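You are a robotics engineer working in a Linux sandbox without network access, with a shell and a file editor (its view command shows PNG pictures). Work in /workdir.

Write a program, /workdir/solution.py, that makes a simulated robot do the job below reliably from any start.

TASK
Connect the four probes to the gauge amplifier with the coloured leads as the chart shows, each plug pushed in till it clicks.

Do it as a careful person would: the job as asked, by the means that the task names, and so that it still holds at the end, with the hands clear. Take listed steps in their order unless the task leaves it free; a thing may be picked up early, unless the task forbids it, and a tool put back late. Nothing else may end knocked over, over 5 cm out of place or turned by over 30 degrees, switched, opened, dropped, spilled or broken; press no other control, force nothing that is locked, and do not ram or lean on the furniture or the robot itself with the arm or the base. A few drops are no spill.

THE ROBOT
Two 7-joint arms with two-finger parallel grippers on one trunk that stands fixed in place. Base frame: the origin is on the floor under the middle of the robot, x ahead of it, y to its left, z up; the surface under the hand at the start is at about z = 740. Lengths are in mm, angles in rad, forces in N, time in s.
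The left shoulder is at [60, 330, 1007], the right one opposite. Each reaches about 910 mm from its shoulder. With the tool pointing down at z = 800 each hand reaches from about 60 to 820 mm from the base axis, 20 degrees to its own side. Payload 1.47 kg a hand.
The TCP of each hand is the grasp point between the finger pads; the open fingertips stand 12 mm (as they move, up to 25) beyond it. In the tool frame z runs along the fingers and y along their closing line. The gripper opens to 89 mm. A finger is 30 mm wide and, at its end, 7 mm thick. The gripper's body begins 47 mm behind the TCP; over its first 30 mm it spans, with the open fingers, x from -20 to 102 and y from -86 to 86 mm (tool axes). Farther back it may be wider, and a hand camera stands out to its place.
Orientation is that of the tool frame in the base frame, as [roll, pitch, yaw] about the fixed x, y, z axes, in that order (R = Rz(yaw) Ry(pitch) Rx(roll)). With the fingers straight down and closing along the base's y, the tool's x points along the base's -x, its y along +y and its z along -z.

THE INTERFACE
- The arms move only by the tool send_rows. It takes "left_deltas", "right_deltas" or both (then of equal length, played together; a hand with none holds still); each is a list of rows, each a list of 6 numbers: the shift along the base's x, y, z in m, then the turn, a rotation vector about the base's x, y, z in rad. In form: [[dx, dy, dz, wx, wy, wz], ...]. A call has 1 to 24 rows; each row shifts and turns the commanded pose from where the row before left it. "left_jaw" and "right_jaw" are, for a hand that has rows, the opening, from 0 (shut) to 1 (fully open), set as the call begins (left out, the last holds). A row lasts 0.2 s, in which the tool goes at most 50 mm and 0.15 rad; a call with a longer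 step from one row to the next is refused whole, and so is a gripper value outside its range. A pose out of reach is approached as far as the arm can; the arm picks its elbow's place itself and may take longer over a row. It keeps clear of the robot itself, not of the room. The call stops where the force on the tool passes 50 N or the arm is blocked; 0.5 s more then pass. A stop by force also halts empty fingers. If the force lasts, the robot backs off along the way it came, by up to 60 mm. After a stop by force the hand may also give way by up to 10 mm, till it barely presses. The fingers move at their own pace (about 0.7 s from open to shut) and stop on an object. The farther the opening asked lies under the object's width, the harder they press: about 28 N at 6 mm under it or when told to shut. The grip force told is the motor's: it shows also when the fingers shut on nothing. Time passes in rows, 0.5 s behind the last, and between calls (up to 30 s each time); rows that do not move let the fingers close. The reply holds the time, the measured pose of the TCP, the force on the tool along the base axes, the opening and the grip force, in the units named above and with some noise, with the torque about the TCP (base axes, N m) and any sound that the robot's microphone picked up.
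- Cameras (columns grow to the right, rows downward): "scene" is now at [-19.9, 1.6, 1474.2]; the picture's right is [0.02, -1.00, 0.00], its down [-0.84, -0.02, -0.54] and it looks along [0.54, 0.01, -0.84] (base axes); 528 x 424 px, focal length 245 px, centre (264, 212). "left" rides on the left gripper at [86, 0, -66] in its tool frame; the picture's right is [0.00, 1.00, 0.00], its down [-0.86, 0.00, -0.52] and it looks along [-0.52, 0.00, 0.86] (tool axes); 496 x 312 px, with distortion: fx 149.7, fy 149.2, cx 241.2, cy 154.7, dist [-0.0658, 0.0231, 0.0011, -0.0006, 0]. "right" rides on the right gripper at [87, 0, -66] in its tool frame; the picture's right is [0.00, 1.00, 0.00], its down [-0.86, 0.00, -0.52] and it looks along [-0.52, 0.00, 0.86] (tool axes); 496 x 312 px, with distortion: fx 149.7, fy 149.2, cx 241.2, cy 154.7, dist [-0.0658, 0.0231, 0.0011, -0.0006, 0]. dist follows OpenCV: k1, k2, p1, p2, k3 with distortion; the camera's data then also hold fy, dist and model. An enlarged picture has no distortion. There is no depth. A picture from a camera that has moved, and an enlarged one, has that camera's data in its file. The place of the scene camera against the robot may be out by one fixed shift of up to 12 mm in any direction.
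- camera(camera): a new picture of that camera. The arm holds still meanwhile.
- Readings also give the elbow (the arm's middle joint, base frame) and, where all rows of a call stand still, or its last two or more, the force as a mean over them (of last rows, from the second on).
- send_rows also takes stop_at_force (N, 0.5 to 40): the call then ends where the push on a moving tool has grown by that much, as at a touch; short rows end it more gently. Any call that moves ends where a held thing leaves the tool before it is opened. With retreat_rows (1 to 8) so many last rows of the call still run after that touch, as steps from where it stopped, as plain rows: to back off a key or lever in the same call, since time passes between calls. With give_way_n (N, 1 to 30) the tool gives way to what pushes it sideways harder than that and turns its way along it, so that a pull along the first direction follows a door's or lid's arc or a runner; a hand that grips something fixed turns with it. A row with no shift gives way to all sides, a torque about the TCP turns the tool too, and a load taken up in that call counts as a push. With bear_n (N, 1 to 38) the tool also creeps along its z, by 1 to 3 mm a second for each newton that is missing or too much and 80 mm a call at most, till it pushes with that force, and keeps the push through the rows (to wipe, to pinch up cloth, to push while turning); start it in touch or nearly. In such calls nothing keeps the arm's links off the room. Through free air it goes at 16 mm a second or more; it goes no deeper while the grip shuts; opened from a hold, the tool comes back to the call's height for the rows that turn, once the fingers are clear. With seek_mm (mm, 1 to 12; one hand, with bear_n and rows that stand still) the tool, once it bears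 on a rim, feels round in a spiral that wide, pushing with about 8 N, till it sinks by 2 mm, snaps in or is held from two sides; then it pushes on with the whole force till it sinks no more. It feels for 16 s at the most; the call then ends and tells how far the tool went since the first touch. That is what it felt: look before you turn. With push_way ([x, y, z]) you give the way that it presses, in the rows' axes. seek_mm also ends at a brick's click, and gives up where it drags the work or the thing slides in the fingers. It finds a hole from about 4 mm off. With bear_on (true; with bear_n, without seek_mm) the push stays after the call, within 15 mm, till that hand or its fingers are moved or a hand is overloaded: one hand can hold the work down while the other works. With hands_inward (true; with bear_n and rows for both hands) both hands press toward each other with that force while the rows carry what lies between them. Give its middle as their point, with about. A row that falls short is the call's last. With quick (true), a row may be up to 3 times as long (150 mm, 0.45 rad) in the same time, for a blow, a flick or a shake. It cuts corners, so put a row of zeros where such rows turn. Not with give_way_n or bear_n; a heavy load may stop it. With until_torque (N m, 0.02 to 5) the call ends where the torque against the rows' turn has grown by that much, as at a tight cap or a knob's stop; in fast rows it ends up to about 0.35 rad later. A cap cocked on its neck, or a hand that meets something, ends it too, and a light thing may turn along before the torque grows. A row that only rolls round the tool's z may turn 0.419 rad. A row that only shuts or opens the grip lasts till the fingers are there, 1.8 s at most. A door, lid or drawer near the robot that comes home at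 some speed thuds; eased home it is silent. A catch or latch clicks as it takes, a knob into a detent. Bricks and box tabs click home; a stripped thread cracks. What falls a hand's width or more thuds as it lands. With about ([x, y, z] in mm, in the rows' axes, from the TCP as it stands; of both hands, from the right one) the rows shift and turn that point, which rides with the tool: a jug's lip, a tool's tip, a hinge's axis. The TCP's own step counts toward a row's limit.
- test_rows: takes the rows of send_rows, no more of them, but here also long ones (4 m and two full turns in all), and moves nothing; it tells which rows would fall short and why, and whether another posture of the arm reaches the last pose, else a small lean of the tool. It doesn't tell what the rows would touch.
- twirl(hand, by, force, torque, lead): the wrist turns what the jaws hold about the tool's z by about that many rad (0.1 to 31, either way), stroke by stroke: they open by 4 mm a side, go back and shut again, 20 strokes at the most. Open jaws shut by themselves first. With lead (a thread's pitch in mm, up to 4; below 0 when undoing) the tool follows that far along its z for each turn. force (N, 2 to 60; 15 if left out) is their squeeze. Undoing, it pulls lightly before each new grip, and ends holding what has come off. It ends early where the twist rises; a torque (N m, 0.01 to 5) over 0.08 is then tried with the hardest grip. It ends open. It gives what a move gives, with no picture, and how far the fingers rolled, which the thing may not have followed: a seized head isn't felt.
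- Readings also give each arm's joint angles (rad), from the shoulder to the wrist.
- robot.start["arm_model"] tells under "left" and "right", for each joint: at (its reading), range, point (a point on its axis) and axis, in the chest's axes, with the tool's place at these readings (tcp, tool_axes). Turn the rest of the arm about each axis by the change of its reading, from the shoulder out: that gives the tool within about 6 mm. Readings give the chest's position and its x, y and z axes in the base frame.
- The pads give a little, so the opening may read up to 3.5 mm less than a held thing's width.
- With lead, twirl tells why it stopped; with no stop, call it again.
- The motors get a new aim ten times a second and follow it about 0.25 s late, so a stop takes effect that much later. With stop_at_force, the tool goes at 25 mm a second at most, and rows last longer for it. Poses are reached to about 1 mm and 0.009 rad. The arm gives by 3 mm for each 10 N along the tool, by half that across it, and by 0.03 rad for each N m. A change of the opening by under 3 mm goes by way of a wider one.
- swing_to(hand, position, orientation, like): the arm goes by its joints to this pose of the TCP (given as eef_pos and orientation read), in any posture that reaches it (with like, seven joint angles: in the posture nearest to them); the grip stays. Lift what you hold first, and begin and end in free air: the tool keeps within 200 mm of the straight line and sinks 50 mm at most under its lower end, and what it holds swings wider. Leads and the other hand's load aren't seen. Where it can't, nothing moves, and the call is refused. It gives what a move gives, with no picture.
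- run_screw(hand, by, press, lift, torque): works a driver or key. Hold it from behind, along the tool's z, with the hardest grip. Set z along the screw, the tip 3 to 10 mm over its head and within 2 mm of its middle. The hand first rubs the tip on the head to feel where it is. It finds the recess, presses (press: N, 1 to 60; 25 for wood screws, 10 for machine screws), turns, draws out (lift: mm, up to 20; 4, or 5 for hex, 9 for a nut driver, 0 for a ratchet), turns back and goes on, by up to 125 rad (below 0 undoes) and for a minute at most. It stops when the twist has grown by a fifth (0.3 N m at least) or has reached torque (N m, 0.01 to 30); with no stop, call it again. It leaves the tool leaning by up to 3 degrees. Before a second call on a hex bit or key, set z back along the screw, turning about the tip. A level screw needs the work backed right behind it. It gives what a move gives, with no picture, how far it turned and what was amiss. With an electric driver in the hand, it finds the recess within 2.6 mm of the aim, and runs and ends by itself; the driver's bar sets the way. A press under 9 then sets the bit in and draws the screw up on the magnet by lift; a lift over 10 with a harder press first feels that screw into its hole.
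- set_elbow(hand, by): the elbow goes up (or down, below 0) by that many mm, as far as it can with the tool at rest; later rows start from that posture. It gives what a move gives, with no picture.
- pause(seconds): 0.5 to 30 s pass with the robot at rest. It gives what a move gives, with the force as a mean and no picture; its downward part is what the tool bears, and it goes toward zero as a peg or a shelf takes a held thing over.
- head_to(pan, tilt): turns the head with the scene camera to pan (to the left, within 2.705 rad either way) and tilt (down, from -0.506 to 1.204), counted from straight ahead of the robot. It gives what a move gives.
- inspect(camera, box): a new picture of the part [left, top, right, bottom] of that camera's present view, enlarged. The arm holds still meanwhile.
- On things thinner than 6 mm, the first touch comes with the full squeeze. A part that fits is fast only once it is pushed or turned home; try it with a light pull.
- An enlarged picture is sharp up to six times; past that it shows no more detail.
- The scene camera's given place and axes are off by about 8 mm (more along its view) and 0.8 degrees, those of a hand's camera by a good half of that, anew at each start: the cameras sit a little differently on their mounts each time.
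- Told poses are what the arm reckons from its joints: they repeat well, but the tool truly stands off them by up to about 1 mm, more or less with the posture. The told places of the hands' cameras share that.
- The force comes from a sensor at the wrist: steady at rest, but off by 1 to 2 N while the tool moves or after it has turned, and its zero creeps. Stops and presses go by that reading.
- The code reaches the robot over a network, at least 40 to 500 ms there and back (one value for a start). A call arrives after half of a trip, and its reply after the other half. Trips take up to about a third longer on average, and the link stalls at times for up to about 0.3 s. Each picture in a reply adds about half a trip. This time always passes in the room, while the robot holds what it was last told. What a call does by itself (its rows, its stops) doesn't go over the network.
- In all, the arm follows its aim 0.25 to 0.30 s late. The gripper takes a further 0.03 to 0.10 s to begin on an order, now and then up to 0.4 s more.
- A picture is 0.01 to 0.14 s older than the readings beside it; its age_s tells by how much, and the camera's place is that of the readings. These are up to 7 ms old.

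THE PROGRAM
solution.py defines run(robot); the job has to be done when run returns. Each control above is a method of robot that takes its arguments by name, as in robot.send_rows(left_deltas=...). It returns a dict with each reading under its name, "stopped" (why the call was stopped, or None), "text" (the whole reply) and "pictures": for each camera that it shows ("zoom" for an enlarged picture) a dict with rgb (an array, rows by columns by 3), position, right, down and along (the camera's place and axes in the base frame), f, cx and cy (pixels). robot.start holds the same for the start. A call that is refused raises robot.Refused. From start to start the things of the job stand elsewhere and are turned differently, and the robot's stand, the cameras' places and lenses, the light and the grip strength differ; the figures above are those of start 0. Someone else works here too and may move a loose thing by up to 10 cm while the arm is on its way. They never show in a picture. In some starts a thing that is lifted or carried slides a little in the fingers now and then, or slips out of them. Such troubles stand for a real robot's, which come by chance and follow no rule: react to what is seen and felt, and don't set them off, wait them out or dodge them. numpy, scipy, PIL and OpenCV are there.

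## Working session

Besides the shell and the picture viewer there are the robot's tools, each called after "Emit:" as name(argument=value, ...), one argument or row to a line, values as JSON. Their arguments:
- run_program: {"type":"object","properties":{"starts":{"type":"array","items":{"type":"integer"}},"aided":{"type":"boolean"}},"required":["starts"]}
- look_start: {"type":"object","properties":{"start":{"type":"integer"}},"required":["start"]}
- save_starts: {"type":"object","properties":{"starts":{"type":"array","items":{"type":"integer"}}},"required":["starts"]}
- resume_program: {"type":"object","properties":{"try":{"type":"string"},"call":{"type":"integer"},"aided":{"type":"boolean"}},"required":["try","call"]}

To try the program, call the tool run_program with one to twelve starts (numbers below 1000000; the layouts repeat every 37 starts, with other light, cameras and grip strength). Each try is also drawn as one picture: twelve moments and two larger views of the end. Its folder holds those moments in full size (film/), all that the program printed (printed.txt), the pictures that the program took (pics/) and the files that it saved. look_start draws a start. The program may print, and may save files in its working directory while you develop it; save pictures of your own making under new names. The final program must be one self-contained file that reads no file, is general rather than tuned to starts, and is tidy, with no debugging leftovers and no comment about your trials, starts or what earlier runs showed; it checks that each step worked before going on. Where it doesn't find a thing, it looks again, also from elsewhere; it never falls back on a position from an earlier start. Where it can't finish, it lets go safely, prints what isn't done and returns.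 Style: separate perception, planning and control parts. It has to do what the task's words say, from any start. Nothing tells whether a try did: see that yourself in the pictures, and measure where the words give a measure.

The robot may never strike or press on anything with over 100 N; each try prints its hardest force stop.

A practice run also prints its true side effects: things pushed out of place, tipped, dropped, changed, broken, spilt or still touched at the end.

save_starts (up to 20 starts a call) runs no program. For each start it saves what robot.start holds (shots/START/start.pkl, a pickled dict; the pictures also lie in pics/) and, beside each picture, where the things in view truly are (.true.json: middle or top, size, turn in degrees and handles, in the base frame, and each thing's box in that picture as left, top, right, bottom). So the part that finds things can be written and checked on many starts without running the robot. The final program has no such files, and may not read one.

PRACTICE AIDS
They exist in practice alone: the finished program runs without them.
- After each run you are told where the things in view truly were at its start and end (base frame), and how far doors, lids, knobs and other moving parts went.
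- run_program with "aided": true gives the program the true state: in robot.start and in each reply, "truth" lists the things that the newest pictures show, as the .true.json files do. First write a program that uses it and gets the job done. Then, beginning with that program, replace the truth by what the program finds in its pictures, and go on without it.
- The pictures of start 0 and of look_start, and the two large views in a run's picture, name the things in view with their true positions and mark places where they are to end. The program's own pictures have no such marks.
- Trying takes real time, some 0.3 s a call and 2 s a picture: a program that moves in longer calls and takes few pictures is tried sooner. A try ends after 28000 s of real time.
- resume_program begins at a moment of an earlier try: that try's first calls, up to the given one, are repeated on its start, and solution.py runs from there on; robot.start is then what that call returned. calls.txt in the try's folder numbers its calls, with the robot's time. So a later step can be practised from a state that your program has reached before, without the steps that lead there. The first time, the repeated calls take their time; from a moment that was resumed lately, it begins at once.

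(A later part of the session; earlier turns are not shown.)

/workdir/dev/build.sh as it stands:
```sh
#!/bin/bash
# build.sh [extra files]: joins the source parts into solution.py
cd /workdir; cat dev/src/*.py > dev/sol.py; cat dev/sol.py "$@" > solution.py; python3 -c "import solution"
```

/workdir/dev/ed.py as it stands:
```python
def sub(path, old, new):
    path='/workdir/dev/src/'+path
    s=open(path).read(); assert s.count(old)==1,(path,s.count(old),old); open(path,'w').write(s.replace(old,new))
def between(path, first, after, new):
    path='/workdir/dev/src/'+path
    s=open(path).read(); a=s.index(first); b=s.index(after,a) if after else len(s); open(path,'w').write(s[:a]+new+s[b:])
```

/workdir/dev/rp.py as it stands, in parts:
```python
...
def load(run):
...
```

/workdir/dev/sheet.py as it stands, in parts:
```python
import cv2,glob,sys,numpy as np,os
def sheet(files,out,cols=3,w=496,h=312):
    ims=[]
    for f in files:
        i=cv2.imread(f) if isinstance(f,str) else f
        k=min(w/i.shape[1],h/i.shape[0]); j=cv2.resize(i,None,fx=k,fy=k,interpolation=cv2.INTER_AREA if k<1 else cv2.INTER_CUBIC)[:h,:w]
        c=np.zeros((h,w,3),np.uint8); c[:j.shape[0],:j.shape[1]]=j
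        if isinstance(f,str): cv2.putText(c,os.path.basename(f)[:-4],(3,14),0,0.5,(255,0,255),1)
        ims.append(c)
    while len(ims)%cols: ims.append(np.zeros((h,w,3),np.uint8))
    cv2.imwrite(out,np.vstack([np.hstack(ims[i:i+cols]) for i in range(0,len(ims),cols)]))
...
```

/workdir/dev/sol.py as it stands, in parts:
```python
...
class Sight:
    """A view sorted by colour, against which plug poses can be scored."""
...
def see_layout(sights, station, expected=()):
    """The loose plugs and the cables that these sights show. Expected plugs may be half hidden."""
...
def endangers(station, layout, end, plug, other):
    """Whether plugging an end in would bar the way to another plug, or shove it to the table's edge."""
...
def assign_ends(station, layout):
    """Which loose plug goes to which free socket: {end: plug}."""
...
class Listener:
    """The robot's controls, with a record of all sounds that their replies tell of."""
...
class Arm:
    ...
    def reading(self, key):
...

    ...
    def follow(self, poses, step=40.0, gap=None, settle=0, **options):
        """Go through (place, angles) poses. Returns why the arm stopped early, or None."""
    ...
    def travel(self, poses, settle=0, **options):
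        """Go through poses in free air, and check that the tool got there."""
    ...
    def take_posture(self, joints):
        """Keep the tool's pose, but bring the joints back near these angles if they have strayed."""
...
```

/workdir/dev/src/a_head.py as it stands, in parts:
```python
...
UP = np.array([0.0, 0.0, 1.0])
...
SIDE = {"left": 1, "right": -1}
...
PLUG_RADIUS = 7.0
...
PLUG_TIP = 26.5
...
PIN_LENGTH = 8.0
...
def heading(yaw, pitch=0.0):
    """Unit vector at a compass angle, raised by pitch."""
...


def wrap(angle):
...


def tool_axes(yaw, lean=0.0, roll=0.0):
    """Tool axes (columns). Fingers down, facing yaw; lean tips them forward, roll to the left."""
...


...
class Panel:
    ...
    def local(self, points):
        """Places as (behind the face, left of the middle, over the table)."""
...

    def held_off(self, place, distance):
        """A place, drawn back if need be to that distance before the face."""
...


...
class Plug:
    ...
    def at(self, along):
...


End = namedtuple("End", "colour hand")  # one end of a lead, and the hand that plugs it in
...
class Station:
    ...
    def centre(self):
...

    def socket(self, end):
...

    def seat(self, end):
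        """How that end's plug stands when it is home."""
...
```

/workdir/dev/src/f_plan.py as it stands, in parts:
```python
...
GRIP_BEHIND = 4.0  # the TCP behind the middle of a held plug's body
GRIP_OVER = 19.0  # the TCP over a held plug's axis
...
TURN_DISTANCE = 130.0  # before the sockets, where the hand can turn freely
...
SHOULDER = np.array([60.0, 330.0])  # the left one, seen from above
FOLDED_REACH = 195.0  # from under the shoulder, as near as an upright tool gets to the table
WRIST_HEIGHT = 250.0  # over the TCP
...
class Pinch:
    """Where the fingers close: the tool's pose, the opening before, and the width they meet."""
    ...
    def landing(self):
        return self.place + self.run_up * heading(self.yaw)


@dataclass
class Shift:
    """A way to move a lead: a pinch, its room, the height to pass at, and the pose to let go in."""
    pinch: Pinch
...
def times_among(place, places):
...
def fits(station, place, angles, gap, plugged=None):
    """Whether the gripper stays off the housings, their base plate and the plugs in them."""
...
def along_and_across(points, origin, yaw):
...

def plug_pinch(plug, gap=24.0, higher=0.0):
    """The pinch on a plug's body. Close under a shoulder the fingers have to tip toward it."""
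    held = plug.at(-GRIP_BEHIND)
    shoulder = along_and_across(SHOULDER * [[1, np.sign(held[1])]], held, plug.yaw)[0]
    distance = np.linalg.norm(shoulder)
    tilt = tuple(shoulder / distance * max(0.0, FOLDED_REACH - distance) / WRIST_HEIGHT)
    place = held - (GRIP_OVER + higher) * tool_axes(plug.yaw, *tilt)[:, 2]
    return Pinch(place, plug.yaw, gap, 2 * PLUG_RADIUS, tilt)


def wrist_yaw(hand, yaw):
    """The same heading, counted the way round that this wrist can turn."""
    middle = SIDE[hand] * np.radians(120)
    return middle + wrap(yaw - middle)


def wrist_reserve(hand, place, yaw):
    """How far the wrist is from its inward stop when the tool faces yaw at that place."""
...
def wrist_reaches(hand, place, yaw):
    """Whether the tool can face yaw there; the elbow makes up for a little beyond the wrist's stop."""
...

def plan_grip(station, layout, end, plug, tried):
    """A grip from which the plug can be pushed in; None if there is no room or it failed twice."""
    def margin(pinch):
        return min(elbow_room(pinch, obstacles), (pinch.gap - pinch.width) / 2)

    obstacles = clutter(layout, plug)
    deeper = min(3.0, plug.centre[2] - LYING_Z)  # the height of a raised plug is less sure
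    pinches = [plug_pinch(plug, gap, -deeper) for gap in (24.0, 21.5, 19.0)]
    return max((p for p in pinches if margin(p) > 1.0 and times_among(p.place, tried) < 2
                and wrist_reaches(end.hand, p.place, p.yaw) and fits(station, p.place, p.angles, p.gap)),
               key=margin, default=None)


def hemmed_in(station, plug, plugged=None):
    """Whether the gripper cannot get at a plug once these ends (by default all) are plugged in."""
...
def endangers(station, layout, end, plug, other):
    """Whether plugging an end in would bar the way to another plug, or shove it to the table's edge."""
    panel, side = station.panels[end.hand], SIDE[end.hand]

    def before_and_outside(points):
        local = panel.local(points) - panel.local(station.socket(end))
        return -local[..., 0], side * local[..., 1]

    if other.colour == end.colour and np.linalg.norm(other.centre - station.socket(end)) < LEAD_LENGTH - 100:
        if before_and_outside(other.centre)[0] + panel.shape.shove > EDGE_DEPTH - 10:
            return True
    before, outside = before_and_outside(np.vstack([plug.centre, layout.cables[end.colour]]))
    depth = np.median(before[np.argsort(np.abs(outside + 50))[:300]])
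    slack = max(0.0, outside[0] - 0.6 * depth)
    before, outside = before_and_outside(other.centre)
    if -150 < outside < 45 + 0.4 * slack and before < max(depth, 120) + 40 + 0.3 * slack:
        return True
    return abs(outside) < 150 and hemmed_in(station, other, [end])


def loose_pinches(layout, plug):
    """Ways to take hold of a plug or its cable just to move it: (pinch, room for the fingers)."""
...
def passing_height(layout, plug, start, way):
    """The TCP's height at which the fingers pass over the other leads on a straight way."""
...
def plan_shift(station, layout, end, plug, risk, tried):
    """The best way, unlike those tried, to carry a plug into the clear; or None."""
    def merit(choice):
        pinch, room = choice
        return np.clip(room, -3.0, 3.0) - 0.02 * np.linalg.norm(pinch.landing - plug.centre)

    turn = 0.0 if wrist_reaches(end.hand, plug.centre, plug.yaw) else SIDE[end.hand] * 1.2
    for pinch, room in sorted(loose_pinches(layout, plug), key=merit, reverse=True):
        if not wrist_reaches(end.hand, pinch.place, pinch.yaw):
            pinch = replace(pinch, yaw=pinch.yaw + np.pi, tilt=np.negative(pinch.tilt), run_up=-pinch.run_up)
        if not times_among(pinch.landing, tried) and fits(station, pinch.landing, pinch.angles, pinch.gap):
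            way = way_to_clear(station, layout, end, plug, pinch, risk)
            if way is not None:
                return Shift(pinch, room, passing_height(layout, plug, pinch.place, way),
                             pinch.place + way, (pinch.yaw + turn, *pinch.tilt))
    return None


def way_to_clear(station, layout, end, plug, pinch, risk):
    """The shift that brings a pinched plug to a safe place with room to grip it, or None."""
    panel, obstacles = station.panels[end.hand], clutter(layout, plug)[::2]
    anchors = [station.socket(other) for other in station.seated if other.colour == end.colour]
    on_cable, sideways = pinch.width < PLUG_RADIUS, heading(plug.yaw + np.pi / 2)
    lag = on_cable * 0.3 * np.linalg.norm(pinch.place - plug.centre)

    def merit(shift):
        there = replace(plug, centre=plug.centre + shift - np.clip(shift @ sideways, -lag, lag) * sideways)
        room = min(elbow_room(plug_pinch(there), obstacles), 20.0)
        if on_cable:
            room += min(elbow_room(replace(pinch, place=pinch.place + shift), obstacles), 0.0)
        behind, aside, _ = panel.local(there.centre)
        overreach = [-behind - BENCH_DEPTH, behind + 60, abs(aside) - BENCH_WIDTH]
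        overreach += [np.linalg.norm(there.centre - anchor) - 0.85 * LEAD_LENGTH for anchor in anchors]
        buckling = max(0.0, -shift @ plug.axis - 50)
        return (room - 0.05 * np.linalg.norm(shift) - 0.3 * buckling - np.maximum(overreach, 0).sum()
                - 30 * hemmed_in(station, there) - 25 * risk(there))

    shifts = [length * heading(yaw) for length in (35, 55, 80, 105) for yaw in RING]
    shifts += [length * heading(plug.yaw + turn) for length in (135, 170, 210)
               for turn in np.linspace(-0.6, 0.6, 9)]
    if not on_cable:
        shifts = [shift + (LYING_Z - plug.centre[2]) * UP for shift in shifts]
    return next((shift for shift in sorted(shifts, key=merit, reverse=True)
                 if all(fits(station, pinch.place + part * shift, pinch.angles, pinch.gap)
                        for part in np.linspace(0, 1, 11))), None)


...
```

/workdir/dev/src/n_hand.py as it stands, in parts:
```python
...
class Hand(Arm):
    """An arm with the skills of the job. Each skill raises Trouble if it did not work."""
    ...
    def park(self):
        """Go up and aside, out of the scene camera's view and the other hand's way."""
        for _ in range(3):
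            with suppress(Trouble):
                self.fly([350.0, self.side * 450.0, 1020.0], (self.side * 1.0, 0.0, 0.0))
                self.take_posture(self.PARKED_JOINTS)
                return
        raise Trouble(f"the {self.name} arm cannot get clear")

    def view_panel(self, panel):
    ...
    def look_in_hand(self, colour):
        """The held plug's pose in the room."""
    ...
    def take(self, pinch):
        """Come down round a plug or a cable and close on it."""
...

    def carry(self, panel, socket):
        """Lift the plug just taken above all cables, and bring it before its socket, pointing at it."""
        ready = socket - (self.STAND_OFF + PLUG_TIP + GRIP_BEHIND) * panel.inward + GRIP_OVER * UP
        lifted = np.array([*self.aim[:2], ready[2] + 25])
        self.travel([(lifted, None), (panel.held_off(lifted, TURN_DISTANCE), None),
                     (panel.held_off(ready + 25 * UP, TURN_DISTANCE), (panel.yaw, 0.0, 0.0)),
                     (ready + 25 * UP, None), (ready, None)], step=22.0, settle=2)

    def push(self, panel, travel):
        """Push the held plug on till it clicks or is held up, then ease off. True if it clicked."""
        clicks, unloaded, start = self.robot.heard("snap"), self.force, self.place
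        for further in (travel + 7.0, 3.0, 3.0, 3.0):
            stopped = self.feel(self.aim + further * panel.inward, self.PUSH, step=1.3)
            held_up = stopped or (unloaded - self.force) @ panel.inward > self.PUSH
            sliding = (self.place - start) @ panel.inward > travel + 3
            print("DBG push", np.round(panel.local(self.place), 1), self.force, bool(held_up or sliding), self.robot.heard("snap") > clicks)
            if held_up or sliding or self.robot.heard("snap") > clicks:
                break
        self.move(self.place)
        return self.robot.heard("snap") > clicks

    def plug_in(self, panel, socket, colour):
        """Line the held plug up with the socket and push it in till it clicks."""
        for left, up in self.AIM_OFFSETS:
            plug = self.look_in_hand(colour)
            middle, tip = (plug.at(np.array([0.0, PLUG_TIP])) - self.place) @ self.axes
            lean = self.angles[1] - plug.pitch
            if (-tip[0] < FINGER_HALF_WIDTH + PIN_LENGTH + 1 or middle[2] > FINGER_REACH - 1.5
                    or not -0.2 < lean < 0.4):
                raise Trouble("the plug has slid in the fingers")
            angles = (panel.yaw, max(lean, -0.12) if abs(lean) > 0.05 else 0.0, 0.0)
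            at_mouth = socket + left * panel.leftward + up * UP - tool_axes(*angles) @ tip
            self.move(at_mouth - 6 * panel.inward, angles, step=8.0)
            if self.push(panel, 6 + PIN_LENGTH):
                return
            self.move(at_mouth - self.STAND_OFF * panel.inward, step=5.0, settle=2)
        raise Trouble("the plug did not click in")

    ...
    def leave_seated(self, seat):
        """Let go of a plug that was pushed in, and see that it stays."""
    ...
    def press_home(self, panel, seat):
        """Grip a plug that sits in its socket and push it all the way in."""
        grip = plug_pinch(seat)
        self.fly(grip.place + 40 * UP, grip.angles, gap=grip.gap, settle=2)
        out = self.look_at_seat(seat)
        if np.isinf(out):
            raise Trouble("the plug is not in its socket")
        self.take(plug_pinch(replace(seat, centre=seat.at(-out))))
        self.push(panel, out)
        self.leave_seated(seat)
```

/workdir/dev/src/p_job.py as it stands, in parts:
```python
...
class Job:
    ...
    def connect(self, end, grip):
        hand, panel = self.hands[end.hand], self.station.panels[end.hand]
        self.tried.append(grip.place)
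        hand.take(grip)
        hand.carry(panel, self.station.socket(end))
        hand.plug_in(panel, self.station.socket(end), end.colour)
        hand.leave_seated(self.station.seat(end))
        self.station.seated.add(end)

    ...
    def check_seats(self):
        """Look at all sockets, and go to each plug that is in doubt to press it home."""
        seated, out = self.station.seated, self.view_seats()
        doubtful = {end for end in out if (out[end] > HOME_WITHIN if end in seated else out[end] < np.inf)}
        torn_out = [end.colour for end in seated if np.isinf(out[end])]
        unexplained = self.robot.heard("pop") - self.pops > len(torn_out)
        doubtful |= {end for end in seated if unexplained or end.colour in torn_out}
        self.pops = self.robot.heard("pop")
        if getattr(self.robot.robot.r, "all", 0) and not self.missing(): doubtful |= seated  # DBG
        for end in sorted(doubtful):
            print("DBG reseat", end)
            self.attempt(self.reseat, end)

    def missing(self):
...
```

```bash
cd /workdir/dev && cat > t42.py <<'E'
from rp import *
log,job,view=load('031_start170'); st=job.station
for i,done in ((33,None),(50,End('green','right')),(67,End('red','right'))):
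    if done: st.seated.add(done)
    ov=see_layout([Sight(view(i-1)),Sight(view(i))],st); loose=assign_ends(st,ov)
    print(i)
    for e,p in loose.items(): print('  ',e.colour,e.hand,p.centre[:2].round(),[o.colour+o.hand[0] for o in loose if o!=e and endangers(st,ov,e,p,loose[o])])
E
python3 t42.py; cd ../runs; for f in 0{15,17,18,22,31}_start*/log.txt; do grep -A12 -B1 "DBG rake" $f | grep "DBG rake\|DBG close\|---" | grep -B1 -A2 rake | sed "s/^/${f:0:12} /" | cut -c1-90; done | grep -v "^.* --$" | head -70
```

```text
33
   red left [371. 143.] []
   red right [ 422. -415.] ['greenr']
   yellow left [301. 188.] ['redl']
   yellow right [ 276. -373.] []
   green left [303. 298.] []
   green right [ 350. -245.] []
   blue left [435. 224.] ['redl']
   blue right [ 421. -318.] ['greenr']
50
   red left [375. 143.] []
   red right [ 422. -415.] []
   yellow left [301. 188.] ['redl']
   yellow right [ 276. -373.] []
   green left [301. 300.] []
   blue left [435. 224.] ['redl']
   blue right [ 421. -318.] []
67
   red left [395. 181.] []
   yellow left [301. 188.] []
   yellow right [ 276. -373.] []
   green left [301. 298.] []
   blue left [435. 224.] []
   blue right [ 421. -318.] []
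018_start100 35 DBG close [462.6 -53.9 747. ] [0.3 0.1 0. ] 0 276 -5 0.8
018_start100 35 DBG rake [477. -34. 769.] [-99.   1.  -0.]
018_start100 44 DBG --- blue left None 8 8 81
018_start100 46 DBG close [454.4 341.3 747. ] [-0.   1.2  0. ] 0 86 0 0.77
018_start100 97 DBG close [448.1 363.4 747. ] [-0. -0.  0.] 0 72 0 0.76
018_start100 97 DBG rake [467. 363. 769.] [-89.   0.  -0.]
018_start108 35 DBG close [ 570.9 -168.2  747. ] [ 2.3 -1.1  0. ] 0 271 -1 0.85
018_start108 35 DBG rake [ 576. -103.  769.] [-99.   0.  -0.]
018_start108 45 DBG --- blue left None 8 8 75
018_start108 47 DBG close [489.5 203.  747. ] [-0.8 -0.8  0. ] 0 89 3 0.82
022_start119 35 DBG close [466.4 119.4 747. ] [ 1.1 -0.4  0. ] 0 89 1 0.85
022_start119 35 DBG rake [471.  30. 769.] [-94.  -0.   0.]
022_start119 44 DBG --- green left None 8 8 73
022_start119 46 DBG close [457.3 195.3 747. ] [ 0.8 -0.3  0. ] 0 49 -1 0.81
022_start129 35 DBG close [568.  241.1 747. ] [-0.1  0.   0. ] 0 90 1 0.78
022_start129 35 DBG rake [572. 104. 769.] [-94.  -0.   0.]
022_start129 45 DBG --- green right None 8 8 88
022_start129 47 DBG close [ 571.2 -294.6  747. ] [0.8 0.  0. ] 0 272 -5 0.78
022_start129 47 DBG rake [ 577. -240.  769.] [-98.  -0.   0.]
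022_start129 57 DBG --- green left None 8 8 123
022_start129 59 DBG close [535.9 231.3 747. ] [0.3 0.4 0. ] 0 64 1 0.75
022_start131 36 DBG close [ 562.3 -278.9  747. ] [ 0.  -0.6  0. ] 0 266 -7 0.82
022_start131 36 DBG rake [ 582. -254.  767.] [-97.   0.   0.]
022_start131 45 DBG --- blue left None 8 8 96
022_start131 47 DBG close [547.  153.9 747. ] [-0.6  0.6  0. ] 0 81 1 0.79
022_start134 35 DBG close [453.3 202.5 747. ] [-0.5 -0.2  0. ] 0 92 3 0.77
022_start134 35 DBG rake [469. 202. 769.] [-91.   1.   0.]
022_start134 44 DBG --- blue left None 8 8 72
022_start134 46 DBG close [506.2 358.2 747. ] [-0.9 -0.5  0. ] 0 84 2 0.77
022_start136 35 DBG close [520.5 250.6 747. ] [-0.5 -0.6  0. ] 0 90 1 0.83
022_start136 35 DBG rake [521. 168. 769.] [-93.  -0.   0.]
022_start136 45 DBG --- yellow right None 8 8 91
022_start136 47 DBG close [ 350.1 -107.2  747. ] [-0.6  0.2  0. ] 0 252 -2 0.83
022_start137 36 DBG close [464.4 -52.7 747. ] [ 0.2 -0.4  0. ] 0 278 -1 0.78
022_start137 36 DBG rake [478. -33. 769.] [-99.  -0.   0.]
022_start137 45 DBG --- blue left None 8 8 97
022_start137 47 DBG close [456.5 342.3 747. ] [0.2 1.  0. ] 0 86 0 0.8
022_start141 50 DBG close [440.2 253.8 747. ] [-0.9 -0.4  0. ] 0 88 3 0.86
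022_start141 50 DBG rake [456. 254. 769.] [-78.   0.   0.]
022_start141 59 DBG --- blue left None 8 8 101
022_start141 61 DBG close [364.7 251.5 747. ] [-0.4 -0.9  0. ] 0 104 5 0.86
022_start146 35 DBG close [454.1 181.9 747. ] [-0.1  0.4  0. ] 0 93 3 0.79
022_start146 35 DBG rake [470. 182. 769.] [-92.  -0.   0.]
022_start146 44 DBG --- blue right None 8 8 79
022_start146 46 DBG close [ 462.3 -364.9  747. ] [ 0.4 -0.9  0. ] 0 268 -4 0.78
031_start161 52 DBG close [ 561.8 -364.   747. ] [ 0.6 -1.5  0. ] 0 288 -2 0.8
031_start161 52 DBG rake [ 586. -367.  767.] [-153.    0.    0.]
031_start161 64 DBG --- blue left None 7 7 117
031_start161 66 DBG close [456.  224.2 747. ] [-0.8  0.6  0. ] 0 83 2 0.78
031_start162 35 DBG close [563.4  87.7 747. ] [ 0.8 -0.3  0. ] 0 87 2 0.81
031_start162 35 DBG rake [571.  33. 769.] [-93.  -0.   0.]
031_start162 46 DBG --- green right None 8 8 86
031_start162 48 DBG close [ 541.8 -361.   747. ] [ 0.2 -0.2  0. ] 0 288 -3 0.83
031_start162 160 DBG close [498.3 171.3 747. ] [ 0.8 -0.9  0. ] 0 83 3 0.79
031_start162 160 DBG rake [521. 171. 767.] [-37.  -0.   0.]
031_start162 171 DBG --- blue left None 3 3 337
031_start162 173 DBG close [471.8 173.5 747. ] [ 0.6 -0.4  0. ] 0 89 1 0.8
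031_start170 86 DBG close [435.1 223.5 747. ] [ 0.2 -0.8  0. ] 0 91 2 0.79
031_start170 86 DBG rake [450. 224. 769.] [-74.  -0.   0.]
031_start170 97 DBG --- blue right None 5 5 183
031_start170 99 DBG close [ 486.  -317.5  747. ] [-0.3 -0.8  0. ] 0 281 -1 0.8
031_start170 230 DBG close [ 462.  -296.7  747. ] [-0.2 -0.4  0. ] 0 278 -3 0.78
031_start170 230 DBG rake [ 476. -277.  769.] [-97.   0.   0.]
031_start170 242 DBG --- blue right None 1 1 429
031_start170 244 DBG close [ 361.1 -305.8  747. ] [-0.3 -0.2  0. ] 0 252 -4 0.77
031_start183 35 DBG close [452.3 182.2 747. ] [ 0.5 -1.6  0. ] 0 92 1 0.81
031_start183 35 DBG rake [468. 182. 769.] [-90.   0.   0.]
031_start183 46 DBG --- blue right None 8 8 79
031_start183 48 DBG close [ 461.3 -365.8  747. ] [ 1.1 -0.8  0. ] 0 269 -2 0.7
031_start196 52 DBG close [ 471.5 -313.1  747. ] [ 1.1 -1.6  0. ] 0 281 -2 0.78sed: -e expression #1, char 18: unknown option to 's'
sed: -e expression #1, char 18: unknown option to 's'
sed: -e expression #1, char 18: unknown option to 's'
sed: -e expression #1, char 18: unknown option to 's'
sed: -e expression #1, char 18: unknown option to 's'
sed: -e expression #1, char 18: unknown option to 's'
sed: -e expression #1, char 18: unknown option to 's'
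sed: -e expression #1, char 18: unknown option to 's'
sed: -e expression #1, char 18: unknown option to 's'
sed: -e expression #1, char 18: unknown option to 's'
sed: -e expression #1, char 18: unknown option to 's'
sed: -e expression #1, char 18: unknown option to 's'
sed: -e expression #1, char 18: unknown option to 's'
sed: -e expression #1, char 18: unknown option to 's'
sed: -e expression #1, char 18: unknown option to 's'
sed: -e expression #1, char 18: unknown option to 's'
sed: -e expression #1, char 18: unknown option to 's'
sed: -e expression #1, char 18: unknown option to 's'
sed: -e expression #1, char 18: unknown option to 's'
sed: -e expression #1, char 18: unknown option to 's'
sed: -e expression #1, char 18: unknown option to 's'
sed: -e expression #1, char 18: unknown option to 's'
sed: -e expression #1, char 18: unknown option to 's'
sed: -e expression #1, char 18: unknown option to 's'
sed: -e expression #1, char 18: unknown option to 's'
sed: -e expression #1, char 18: unknown option to 's'
sed: -e expression #1, char 18: unknown option to 's'
sed: -e expression #1, char 18: unknown option to 's'
```

```bash
cd /workdir/dev && cat > t43.py <<'E'
from rp import *
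from multiprocessing import Pool
def one(d):
    W=[l.split() for l in open(d+'/log.txt')]; out=[]
    if not any(len(w)>2 and w[2]=='rake' for w in W): return out
    log,job,view=load(d.split('/')[-1]); st=job.station; sol.print=lambda *a,**k:None
    for n,w in enumerate(W):
        if len(w)>2 and w[2]=='rake':
            b=[v for v in W[:n] if len(v)>4 and v[2]=='---'][-1]; a=[v for v in W[n:] if len(v)>4 and v[2]=='---'][0]
            s=''
            for i in (int(b[0]),int(a[0])):
                ov=see_layout([Sight(view(i-1)),Sight(view(i))],st)
                s+=str([(round(-st.panels['left'].local(q.centre)[0]),round(q.centre[1])) for q in sorted(ov.plugs,key=lambda q:-q.centre[1]) if q.colour==b[3]])+' '
            out.append(f"{d[-12:]} {w[0]} {b[3]} {b[4]} {' '.join(w[3:])} {s}")
    return out
with Pool(6) as p:
    for o in p.map(one,sorted(glob.glob('/workdir/runs/022_*')+glob.glob('/workdir/runs/031_*'))):
        for l in o: print(l)
E
python3 t43.py
```

```text
022_start119 35 red left [471. 30. 769.] [-94. -0. 0.] [(39, 120), (22, -444)] [(91, 115), (17, -430)] 
022_start129 35 green left [572. 104. 769.] [-94. -0. 0.] [(37, 241), (35, -306)] [(69, 230), (35, -295)] 
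022_start129 47 green right [ 577. -240. 769.] [-98. -0. 0.] [(69, 230), (35, -295)] [(69, 231), (118, -299)] 
022_start131 36 red right [ 582. -254. 767.] [-97. 0. 0.] [(80, 280), (43, -278)] [(79, 281), (128, -279)] 
022_start134 35 green left [469. 202. 769.] [-91. 1. 0.] [(51, 203), (84, -342)] [(131, 186), (81, -344)] 
022_start136 35 blue left [521. 168. 769.] [-93. -0. 0.] [(34, 251), (38, -295)] [(106, 252), (38, -283)] 
022_start137 36 green right [478. -33. 769.] [-99. -0. 0.] [(165, 477), (42, -52)] [(165, 477), (133, -56)] 
022_start141 50 blue left [456. 254. 769.] [-78. 0. 0.] [(64, 254), (82, -293)] [(140, 252), (82, -292)] 
022_start146 35 blue left [470. 182. 769.] [-92. -0. 0.] [(51, 182), (43, -364)] [(130, 165), (44, -364)] 
031_start161 52 red right [ 586. -367. 767.] [-153. 0. 0.] [(139, 178), (-7, -362)] [(139, 178), (139, -369)] 
031_start162 35 red left [571. 33. 769.] [-93. -0. 0.] [(42, 88), (72, -474)] [(124, 87), (70, -474)] 
031_start162 160 blue left [521. 171. 767.] [-37. -0. 0.] [(107, 172)] [(133, 174)] 
031_start170 86 blue left [450. 224. 769.] [-74. -0. 0.] [(69, 224), (85, -318)] [(135, 217), (20, -317)] 
031_start170 230 blue right [ 476. -277. 769.] [-97. 0. 0.] [(44, -296)] [(145, -306)] 
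031_start183 35 blue left [468. 182. 769.] [-90. 0. 0.] [(53, 184), (43, -365)] [(131, 168), (44, -365)] 
031_start196 52 blue right [ 489. -314. 769.] [-111. -0. 0.] [(35, -311)] [(130, -320)] 
031_start197 50 blue right [ 477. -205. 769.] [-100. 0. 0.] [(80, 292), (37, -254)] [(80, 289), (134, -254)] 
```

```bash
cd /workdir/dev && cat > t44.py <<'E'
from rp import *
for d in sorted(glob.glob('/workdir/runs/'+sys.argv[1]+'_start*')):
    log=pickle.load(open(d+'/rec.pkl','rb')); out=[]
    for h in SIDE:
        R=np.array(log[0][2]['arm_model'][h]['range']); last=-9
        for i,(n,k,x) in enumerate(log):
            if n!='send_rows' or h+'_deltas' not in k: continue
            q=np.array(x[h+'_joint angles']); m=np.minimum(q-R[:,0],R[:,1]-q)
            if m.min()<0.05:
                if i-last>2: out.append(f"{h[0]}{i} j{m.argmin()+1} {np.round(x[h+'_eef_pos']).astype(int).tolist()} yaw{round(np.degrees(wrap(x[h+'_orientation'][2]-np.pi)))} el{round(x[h+'_elbow'][1])}")
                last=i
    print(d[-3:],' | '.join(out))
E
python3 t44.py 031
```

```text
161 r43 j7 [532, -251, 811] yaw0 el-295
162 l194 j7 [558, 116, 890] yaw0 el186 | r26 j7 [577, -202, 896] yaw-1 el-248 | r65 j7 [558, -211, 835] yaw0 el-259 | r237 j7 [582, -302, 851] yaw0 el-341
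165 r105 j7 [459, -260, 810] yaw0 el-298 | r139 j7 [460, -212, 811] yaw0 el-263 | r224 j7 [484, -213, 850] yaw0 el-271 | r250 j7 [484, -258, 851] yaw0 el-308
167 r68 j7 [510, -114, 811] yaw0 el-195 | r85 j7 [510, -251, 824] yaw0 el-292
169 r26 j7 [571, -165, 896] yaw0 el-234 | r142 j7 [560, -160, 835] yaw0 el-233
170 r43 j7 [482, -165, 811] yaw0 el-233 | r56 j7 [459, -209, 810] yaw0 el-258 | r215 j4 [278, -335, 766] yaw-97 el-375 | r248 j7 [460, -301, 835] yaw0 el-328 | r263 j7 [482, -303, 851] yaw0 el-327
176 r170 j4 [242, -263, 832] yaw-86 el-440
179 r99 j7 [459, -250, 810] yaw0 el-290 | r238 j7 [483, -252, 835] yaw0 el-303
180 l16 j7 [583, 142, 949] yaw0 el208 | r200 j7 [581, -251, 852] yaw-1 el-287
183 r114 j7 [460, -211, 810] yaw0 el-263 | r207 j4 [260, -341, 832] yaw-94 el-385 | r264 j7 [482, -165, 810] yaw1 el-231 | r288 j7 [482, -211, 835] yaw1 el-268
196 l130 j4 [261, 249, 792] yaw88 el356 | r119 j7 [468, -251, 812] yaw0 el-300 | r157 j4 [240, -266, 832] yaw-96 el-377
197 
```

```bash
cd /workdir/dev && python3 - <<'E'
from ed import *
sub('n_hand.py','''                self.take_posture(self.PARKED_JOINTS)
                return
        raise''','''                self.take_posture(self.PARKED_JOINTS)
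                return
            self.follow([(self.aim + 3 * UP, self.angles + [self.side * 0.12, 0, 0])])  # off the wrist's stop
        raise''')
sub('p_job.py','''        if getattr(self.robot.robot.r, "all", 0) and not self.missing(): doubtful |= seated  # DBG
''','')
E
cat > x1.py <<'E'


def run(robot):
    h=Hand(Listener(robot),'right')
    print(h.place,h.reading('joint angles'))
    h.park()
    print(h.place,h.reading('joint angles'))
E
cd .. && dev/build.sh dev/x1.py
```

```text
(no output)
```

Emit:
resume_program(
  try="031_start170",
  call=257,
  aided=true,
)

```text
start 170: the program crashed; ended at 460 s after 0 calls; force stops 0; side effects: none; picture: runs/032_start170/film.png
truly, at the start (base frame, mm): red lead middle [378.0, -140.0, 742.0]; red plug middle [371.0, 147.0, 747.0], turned -177.0 degrees; red plug middle [423.0, -421.0, 747.0], turned 14.0 degrees; yellow lead middle [289.0, -93.0, 742.0]; yellow plug middle [301.0, 192.0, 747.0], turned 2.0 degrees; yellow plug middle [276.0, -379.0, 747.0], turned 2.0 degrees; blue lead middle [428.0, -48.0, 743.0]; blue plug middle [435.0, 228.0, 747.0], turned 178.0 degrees; blue plug middle [420.0, -324.0, 747.0], turned -1.0 degrees; green lead middle [326.0, 25.0, 742.0]; green plug middle [302.0, 303.0, 747.0], turned 162.0 degrees; green plug middle [350.0, -251.0, 747.0], turned 8.0 degrees; wiring chart middle [763.0, -54.0, 908.0], turned -91.0 degrees
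truly, at the end (base frame, mm): red lead middle [392.0, -21.0, 773.0]; red plug middle [491.0, 168.0, 846.0], turned -88.0 degrees; red plug middle [491.0, -210.0, 792.0], turned 84.0 degrees; yellow lead middle [357.0, 11.0, 777.0]; yellow plug middle [491.0, 116.0, 846.0], turned -80.0 degrees; yellow plug middle [491.0, -118.0, 791.0], turned -101.0 degrees; blue lead middle [393.0, -107.0, 774.0]; blue plug middle [491.0, 64.0, 846.0], turned 88.0 degrees; blue plug middle [491.0, -302.0, 793.0], turned -90.0 degrees; green lead middle [362.0, -60.0, 776.0]; green plug middle [491.0, 12.0, 846.0], turned -85.0 degrees; green plug middle [491.0, -164.0, 792.0], turned 103.0 degrees; wiring chart middle [763.0, -54.0, 908.0], turned -91.0 degrees; rest post middle [435.0, 760.0, 778.0], turned -90.0 degrees; data tag middle [360.0, 760.0, 757.0], turned -90.0 degrees; clamp sleeve middle [510.0, 760.0, 801.0], turned -90.0 degrees
Traceback (most recent call last):
  File "solution.py", line 1654, in run
    h=Hand(Listener(robot),'right')
  File "solution.py", line 1251, in __init__
    super().__init__(robot, name)
    ~~~~~~~~~~~~~~~~^^^^^^^^^^^^^
  File "solution.py", line 1133, in __init__
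    self.camera = Camera(robot, name)
                  ~~~~~~^^^^^^^^^^^^^
  File "solution.py", line 1099, in __init__
    self.whole = robot.start["pictures"][name]
                 ~~~~~~~~~~~~~~~~~~~~~~~^^^^^^
KeyError: 'right'
```

```bash
cd /workdir/dev && cat > x1.py <<'E'


def run(robot):
    L=Listener(robot); L.start={**robot.start,'pictures':robot.camera(camera='right')['pictures']}
    h=Hand(L,'right'); s=h.send
    def send(*a,**k):
        r=s(*a,**k); print(h.place,h.reading('joint angles'),r); return r
    h.send=send
    h.park()
E
cd .. && dev/build.sh dev/x1.py
```

```text
(no output)
```

Emit:
resume_program(
  try="031_start170",
  call=257,
  aided=true,
)

```text
start 170: the program ran to its end; ended at 465 s after 4 calls; force stops 0; side effects: none; picture: runs/033_start170/film.png
truly, at the start (base frame, mm): red lead middle [378.0, -140.0, 742.0]; red plug middle [371.0, 147.0, 747.0], turned -177.0 degrees; red plug middle [423.0, -421.0, 747.0], turned 14.0 degrees; yellow lead middle [289.0, -93.0, 742.0]; yellow plug middle [301.0, 192.0, 747.0], turned 2.0 degrees; yellow plug middle [276.0, -379.0, 747.0], turned 2.0 degrees; blue lead middle [428.0, -48.0, 743.0]; blue plug middle [435.0, 228.0, 747.0], turned 178.0 degrees; blue plug middle [420.0, -324.0, 747.0], turned -1.0 degrees; green lead middle [326.0, 25.0, 742.0]; green plug middle [302.0, 303.0, 747.0], turned 162.0 degrees; green plug middle [350.0, -251.0, 747.0], turned 8.0 degrees; wiring chart middle [763.0, -54.0, 908.0], turned -91.0 degrees
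truly, at the end (base frame, mm): red lead middle [392.0, -21.0, 773.0]; red plug middle [491.0, 168.0, 846.0], turned -88.0 degrees; red plug middle [491.0, -210.0, 792.0], turned 84.0 degrees; yellow lead middle [357.0, 11.0, 777.0]; yellow plug middle [491.0, 116.0, 846.0], turned -80.0 degrees; yellow plug middle [491.0, -118.0, 791.0], turned -101.0 degrees; blue lead middle [393.0, -107.0, 774.0]; blue plug middle [491.0, 64.0, 846.0], turned 88.0 degrees; blue plug middle [491.0, -302.0, 793.0], turned -90.0 degrees; green lead middle [362.0, -60.0, 776.0]; green plug middle [491.0, 12.0, 846.0], turned -85.0 degrees; green plug middle [491.0, -164.0, 792.0], turned 103.0 degrees; rest post middle [435.0, 760.0, 778.0], turned -90.0 degrees; data tag middle [360.0, 760.0, 757.0], turned -90.0 degrees; clamp sleeve middle [510.0, 760.0, 801.0], turned -90.0 degrees
[ 482.  -302.7  850.8] [-3.700e-02  1.900e-02  1.010e-01  2.386e+00 -2.000e-03  7.310e-01
 -3.079e+00] out of reach
[ 481.7 -302.8  854.2] [-3.500e-02  1.200e-02  9.900e-02  2.382e+00 -2.000e-03  7.420e-01
 -2.958e+00] None
[ 349.2 -449.5 1019.4] [-0.3   -0.576 -0.075  2.412 -0.038  1.302 -2.494] None
```

```bash
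cd /workdir/dev && python3 - <<'E'
from ed import *
between('f_plan.py','def plug_pinch(','def wrist_yaw(','''def tilted_pinch(plug, tilt, gap=24.0, higher=0.0):
    place = plug.at(-GRIP_BEHIND) - (GRIP_OVER + higher) * tool_axes(plug.yaw, *tilt)[:, 2]
    return Pinch(place, plug.yaw, gap, 2 * PLUG_RADIUS, tilt)


def plug_pinch(plug, gap=24.0, higher=0.0):
    """The pinch on a loose plug's body. Close under a shoulder the fingers have to tip toward it."""
    held = plug.at(-GRIP_BEHIND)
    shoulder = along_and_across(SHOULDER * [[1, np.sign(held[1])]], held, plug.yaw)[0]
    distance = np.linalg.norm(shoulder)
    tilt = shoulder / distance * max(0.0, FOLDED_REACH - distance) / WRIST_HEIGHT
    return tilted_pinch(plug, tuple(tilt), gap, higher)


''')
sub('f_plan.py','''def plan_grip(station''','''def seat_pinch(hand, seat, out=0.0):
    """The pinch on a plug that far short of its seat. A roll about the plug keeps the wrist off its stop."""
    lack = max(0.0, 0.2 - wrist_reserve(hand, seat.centre, seat.yaw))
    return tilted_pinch(replace(seat, centre=seat.at(-out)), (0.0, SIDE[hand] * lack / 2))


def plan_grip(station''')
sub('f_plan.py','''    return abs(outside) < 150 and hemmed_in(station, other, [end])
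''','''    nudged = replace(other, centre=other.centre + 4 * panel.inward)
    return abs(outside) < 150 and hemmed_in(station, nudged, [end])
''')
sub('f_plan.py','''        return self.place + self.run_up * heading(self.yaw)
''','''        return self.place + self.run_up * heading(self.yaw)

    def turned_round(self):
        """The same pinch with the tool facing the other way."""
        return replace(self, yaw=self.yaw + np.pi, tilt=tuple(np.negative(self.tilt)), run_up=-self.run_up)
''')
between('f_plan.py','    turn = 0.0 if wrist_reaches(end.hand, plug.centre, plug.yaw) else SIDE[end.hand] * 1.2','def way_to_clear(','''    def usable(pinch):
        return (wrist_reaches(end.hand, pinch.place, pinch.yaw) and not times_among(pinch.landing, tried)
                and fits(station, pinch.landing, pinch.angles, pinch.gap))

    turn = 0.0 if wrist_reaches(end.hand, plug.centre, plug.yaw) else SIDE[end.hand] * 1.2
    for choice, room in sorted(loose_pinches(layout, plug), key=merit, reverse=True):
        for pinch in filter(usable, (choice, choice.turned_round())):
            way = way_to_clear(station, layout, end, plug, pinch, risk)
            if way is not None:
                return Shift(pinch, room, passing_height(layout, plug, pinch.place, way),
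                             pinch.place + way, (pinch.yaw + turn, *pinch.tilt))
    return None


''')
between('n_hand.py','    def carry(','    def push(','''    def carry(self, panel, seat):
        """Lift the plug just taken above all cables, and bring it before its socket, pointing at it."""
        ready = seat_pinch(self.name, seat, PIN_LENGTH + self.STAND_OFF)
        over = ready.place + 25 * UP
        lifted = np.array([*self.aim[:2], over[2]])
        self.travel([(lifted, None), (panel.held_off(lifted, TURN_DISTANCE), None),
                     (panel.held_off(over, TURN_DISTANCE), ready.angles), (over, None), (ready.place, None)],
                    step=22.0, settle=2)

''')
sub('n_hand.py','''    def plug_in(self, panel, socket, colour):
        """Line the held plug up with the socket and push it in till it clicks."""
        for left, up in self.AIM_OFFSETS:
            plug = self.look_in_hand(colour)''','''    def plug_in(self, panel, seat):
        """Line the held plug up with the socket and push it in till it clicks."""
        socket, (yaw, _, roll) = seat.at(PLUG_TIP - PIN_LENGTH), seat_pinch(self.name, seat).angles
        for left, up in self.AIM_OFFSETS:
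            plug = self.look_in_hand(seat.colour)''')
sub('n_hand.py','angles = (panel.yaw, max(lean, -0.12) if abs(lean) > 0.05 else 0.0, 0.0)','angles = (yaw, max(lean, -0.12) if abs(lean) > 0.05 else 0.0, roll)')
sub('n_hand.py','grip = plug_pinch(seat)','grip = seat_pinch(self.name, seat)')
sub('n_hand.py','self.take(plug_pinch(replace(seat, centre=seat.at(-out))))','self.take(seat_pinch(self.name, seat, out))')
sub('p_job.py','''        hand, panel = self.hands[end.hand], self.station.panels[end.hand]
        self.tried.append(grip.place)
        hand.take(grip)
        hand.carry(panel, self.station.socket(end))
        hand.plug_in(panel, self.station.socket(end), end.colour)
        hand.leave_seated(self.station.seat(end))''','''        hand, panel, seat = self.hands[end.hand], self.station.panels[end.hand], self.station.seat(end)
        self.tried.append(grip.place)
        hand.take(grip)
        hand.carry(panel, seat)
        hand.plug_in(panel, seat)
        hand.leave_seated(seat)''')
E
grep -n "pose_in\|mount_axes" src/*.py; cat src/c_station.py src/d_chart.py
```

```text
src/m_arm.py:69:        self.mount_axes = mount.axes @ self.axes
src/m_arm.py:90:    def pose_in(self, view):
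src/m_arm.py:93:        axes = told.axes.T @ self.mount_axes
# ======================================================================================
# Perception: the sockets
# ======================================================================================

def find_housings(view):
    """Rough middles of the two blue housings: (probe bridge, amplifier), or None."""
    level = (view.rgb.astype(np.float32) + 4) / (neutral_colour(view.rgb) + 4)
    blueness = level[..., 2] / level[..., 0]
    bluish = ((blueness > 1.27) & (blueness < 3.0) & (level[..., 2] > 0.2)).astype(np.float32)
    step = 4.0
    grid = plane_grid(np.array([620.0, 0.0, TABLE_Z + AMPLIFIER.top]),
                      heading(-np.pi / 2), heading(np.pi), 650, 300, step)
    mask = ((view.sample(bluish, grid) > 0.5) & view.shows(grid)).astype(np.uint8)
    solid = cv2.morphologyEx(mask, cv2.MORPH_CLOSE, np.ones((5, 5), np.uint8))
    solid = cv2.erode(solid, np.ones((15, 47), np.uint8), borderValue=0)
    count, labels, stats, _ = cv2.connectedComponentsWithStats(solid)
    patches = grid[cv2.morphologyEx(mask, cv2.MORPH_OPEN, np.ones((4, 4), np.uint8)) > 0]
    for label in sorted(range(1, count), key=lambda i: -stats[i, cv2.CC_STAT_AREA]):
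        amplifier = grid[labels == label].mean(axis=0)
        apart = np.abs(patches - amplifier)
        bridge = patches[(apart[:, 0] < 70) & (apart[:, 1] > 165) & (apart[:, 1] < 450)]
        if len(bridge) * step ** 2 > 1500:
            return np.percentile(bridge, [5, 95], axis=0).mean(axis=0), amplifier
    return None


def socket_likeness(face, shape, step):
    """How much each pixel of a front view, step mm apart, looks like the middle of a socket."""
    radii, brightness = np.array(shape.rings).T
    half = round(radii[-1] / step)
    fine = (np.mgrid[:4 * (2 * half + 1), :4 * (2 * half + 1)] - 4 * half - 1.5) * step / 4
    ring = np.minimum(np.searchsorted(radii, np.hypot(*fine)), len(radii) - 1)
    template = cv2.resize(brightness[ring].astype(np.float32), None, fx=0.25, fy=0.25,
                          interpolation=cv2.INTER_AREA)
    window = disc(2 * half).astype(np.float32)
    template = (template - template[window > 0].mean()) * window
    total, squares, match = (cv2.filter2D(image, -1, kernel) for image, kernel
                             in ((face, window), (face ** 2, window), (face, template)))
    contrast = np.sqrt(np.maximum(squares - total ** 2 / window.sum(), 9 * window.sum()))
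    return match / (contrast * np.linalg.norm(template))


def socket_response(view, panel, around, half_sizes, step, scales):
    """How much each place on the panel's face looks like a socket of about its size: (response, places)."""
    rim = round(15 / step)
    grid = plane_grid(around, -panel.leftward, -UP, *np.add(half_sizes, rim * step), step)
    face = view.sample(view.grey, grid) - 100
    response = np.max([socket_likeness(face, panel.shape, step / scale) for scale in scales], axis=0)
    return (response * view.shows(grid, 3))[rim:-rim, rim:-rim], grid[rim:-rim, rim:-rim]


def find_panel(view, shape, near):
    """The row of sockets of that shape close to a rough place, or None."""
    guess = Panel(shape, np.array([near[0], near[1], TABLE_Z + shape.height]), 0.0)
    step = 0.5
    response, places = socket_response(view, guess, guess.centre, (180, 70), step, np.linspace(0.8, 1.22, 7))
    peaks = (response > 0.4) & (response == ndimage.maximum_filter(response, size=31))
    strongest = places[peaks][np.argsort(-response[peaks])[:40]]
    response = cv2.dilate(response, disc(5))
    best_score, best = 0.5, None
    for first, last in permutations(view.at_height(view.project(strongest), guess.centre[2]), 2):
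        x, y, _ = (first - last) / ((shape.count - 1) * shape.pitch)
        if abs(x) < 0.25 and 0.8 < y < 1.25:
            row = view.project(np.linspace(first, last, shape.count))
            cells = (places[0, 0] - view.on_plane(row, guess.centre, guess.inward))[:, :0:-1] / step
            score = ndimage.map_coordinates(response, cells.T, order=1).mean()
            if score > best_score:
                best_score, best = score, Panel(shape, (first + last) / 2, -np.arctan2(x, y))
    return best


def sight_sockets(view, panel, radius):
    """Pixels of the sockets seen within radius of where they are expected: {index: pixel}."""
    step = 0.25
    sightings = {}
    for index, socket in enumerate(panel.sockets):
        response, places = socket_response(view, panel, socket, (radius, radius), step, (0.94, 1, 1.06))
        peak = np.unravel_index(response.argmax(), response.shape)
        inside = all(0 < i < n - 1 for i, n in zip(peak, response.shape))
        if inside and response[peak] > 0.6:
            near = tuple(slice(i - 1, i + 2) for i in peak)
            weights = response[near] - response[near].min() + 1e-6
            sightings[index] = view.project(np.average(places[near].reshape(-1, 3), axis=0,
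                                                       weights=weights.ravel()))
    return sightings


def calibrate(pictures, panel):
    """Fit a hand camera's mounting error and the panel's place to pictures from several sides.

    Returns (fix, panel, number of sightings, their typical misfit in mm).
    """
    shape = panel.shape
    panel = find_panel(View(pictures[0]), shape, panel.centre) or panel
    state = np.r_[np.zeros(6), panel.centre, panel.yaw]

    def misfit(state, sightings):
        sockets = Panel(shape, state[6:9], state[9]).sockets
        errors = []
        for picture, seen in zip(pictures, sightings):
            view = View(picture, state[:6])
            errors += [(view.project(sockets[i]) - pixel) * np.linalg.norm(sockets[i] - view.position)
                       / view.f for i, pixel in seen.items()]
        return np.ravel(errors)

    def residuals(state, sightings):
        errors = misfit(state, sightings) / 0.4
        return np.r_[errors / (1 + (errors / 3) ** 2) ** 0.35, state[:3] / 4, state[3:6] / 0.008,
                     (state[8] - TABLE_Z - shape.height) / 0.4]

    for radius in (16, 6, 3):
        panel = Panel(shape, state[6:9], state[9])
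        sightings = [sight_sockets(View(p, state[:6]), panel, radius) for p in pictures]
        state = least_squares(residuals, state, args=(sightings,), x_scale="jac").x
    errors = misfit(state, sightings)
    spread = np.sqrt(np.mean(errors ** 2)) if errors.size else np.inf
    return state[:6], Panel(shape, state[6:9], state[9]), errors.size // 2, spread


def align_camera(pictures, rough_panels, panels):
    """The scene camera's mounting error, from its pictures of panels whose place is now known."""
    sightings = [sight_sockets(View(p), rough, 6) for p, rough in zip(pictures, rough_panels)]

    def residuals(fix):
        errors = [View(picture, fix).project(panel.sockets[i]) - pixel
                  for picture, panel, seen in zip(pictures, panels, sightings)
                  for i, pixel in seen.items()]
        return np.r_[np.ravel(errors), fix[:3] / 10, fix[3:] / 0.014]

    return least_squares(residuals, np.zeros(6), x_scale="jac").x


# ======================================================================================
# Perception: the chart
# ======================================================================================

def word_image(patch):
    """Dark writing on a pale patch, cut to its outline and brought to a standard size."""
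    pale, dark = np.percentile(patch, [90, 2])
    ink = np.clip((pale - patch) / max(pale - dark, 1.0), 0, 1).astype(np.float32)
    rows, columns = np.nonzero(ink > 0.5)
    if pale - dark < 15 or len(rows) < 20:
        return None
    word = ink[rows.min():rows.max() + 1, columns.min():columns.max() + 1]
    return cv2.GaussianBlur(cv2.resize(word, (96, 28), interpolation=cv2.INTER_AREA), (0, 0), 1.2)


def likeness(word, other):
    """How alike two words are in the quarter where they differ most (1: the same)."""
    if word is None or other is None:
        return 0.0
    roomy = cv2.copyMakeBorder(other, 1, 1, 3, 3, cv2.BORDER_REPLICATE)
    return min(cv2.matchTemplate(roomy[:, x:x + 30], word[:, x:x + 24], cv2.TM_CCOEFF_NORMED).max()
               for x in range(0, 96, 24))


def socket_labels(view, panel):
    """The word printed over each socket."""
    over, half_width, half_height = panel.shape.label
    grids = [plane_grid(socket + over * UP, -panel.leftward, -UP, half_width, half_height, 0.2)
             for socket in panel.sockets]
    return [word_image(view.sample(view.grey, grid)) for grid in grids]


def chart_rows(view, near):
    """For each coloured bar on the leaning chart near a place: (its ends, the words at its ends)."""
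    step = 0.7
    grid = plane_grid(near, heading(-np.pi / 2), -heading(0.0, np.radians(60)), 420, 230, step)
    maps = colour_maps(view.rgb, neutral_colour(view.rgb))
    grey = view.sample(view.grey, grid)
    visible = view.shows(grid)
    paper = cv2.blur(cv2.dilate(grey, np.ones((31, 31), np.uint8)), (15, 15))
    _, _, boxes, _ = cv2.connectedComponentsWithStats((grey > 0.8 * paper).astype(np.uint8),
                                                      connectivity=4)
    boxes = [b[:4] for b in boxes if 65 < b[2] * step < 150 and 28 < b[3] * step < 75]

    def word_beside(column, row):
        for x, y, w, h in boxes:
            if x < column < x + w and y < row < y + h:
                patch = grey[y:y + h, x:x + w].copy()
                pale = np.percentile(patch, 90)
                parts, _ = ndimage.label(np.pad(patch < 0.75 * pale, 1, constant_values=True))
                patch[(parts == parts[0, 0])[1:-1, 1:-1]] = pale
                return word_image(patch)
        return None

    rows = {}
    for colour in COLOURS:
        mask = ((view.sample(maps[colour], grid) > 0.5) & visible).astype(np.uint8)
        _, _, bars, middles = cv2.connectedComponentsWithStats(mask)
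        for (x, _, w, h, _), (_, row) in zip(bars[1:], middles[1:]):
            if 110 < w * step < 260 and h * step < 30:
                words = word_beside(x - 0.25 * w, row), word_beside(x + 1.25 * w, row)
                if all(word is not None for word in words):
                    rows[colour] = grid[int(row), [x, x + w - 1]], words
    return rows


def match_labels(words, label_sets):
    """For each word of the chart, the index of the socket that bears it; None if unsure."""
    table = np.max([[[likeness(word, label) for label in labels] for word in words]
                    for labels in label_sets], axis=0)
    rows, indices = linear_sum_assignment(table, maximize=True)
    sure = table[rows, indices].min() > 0.5 and np.array_equal(indices, table.argmax(axis=1))
    return [int(i) for i in indices] if sure else None
```

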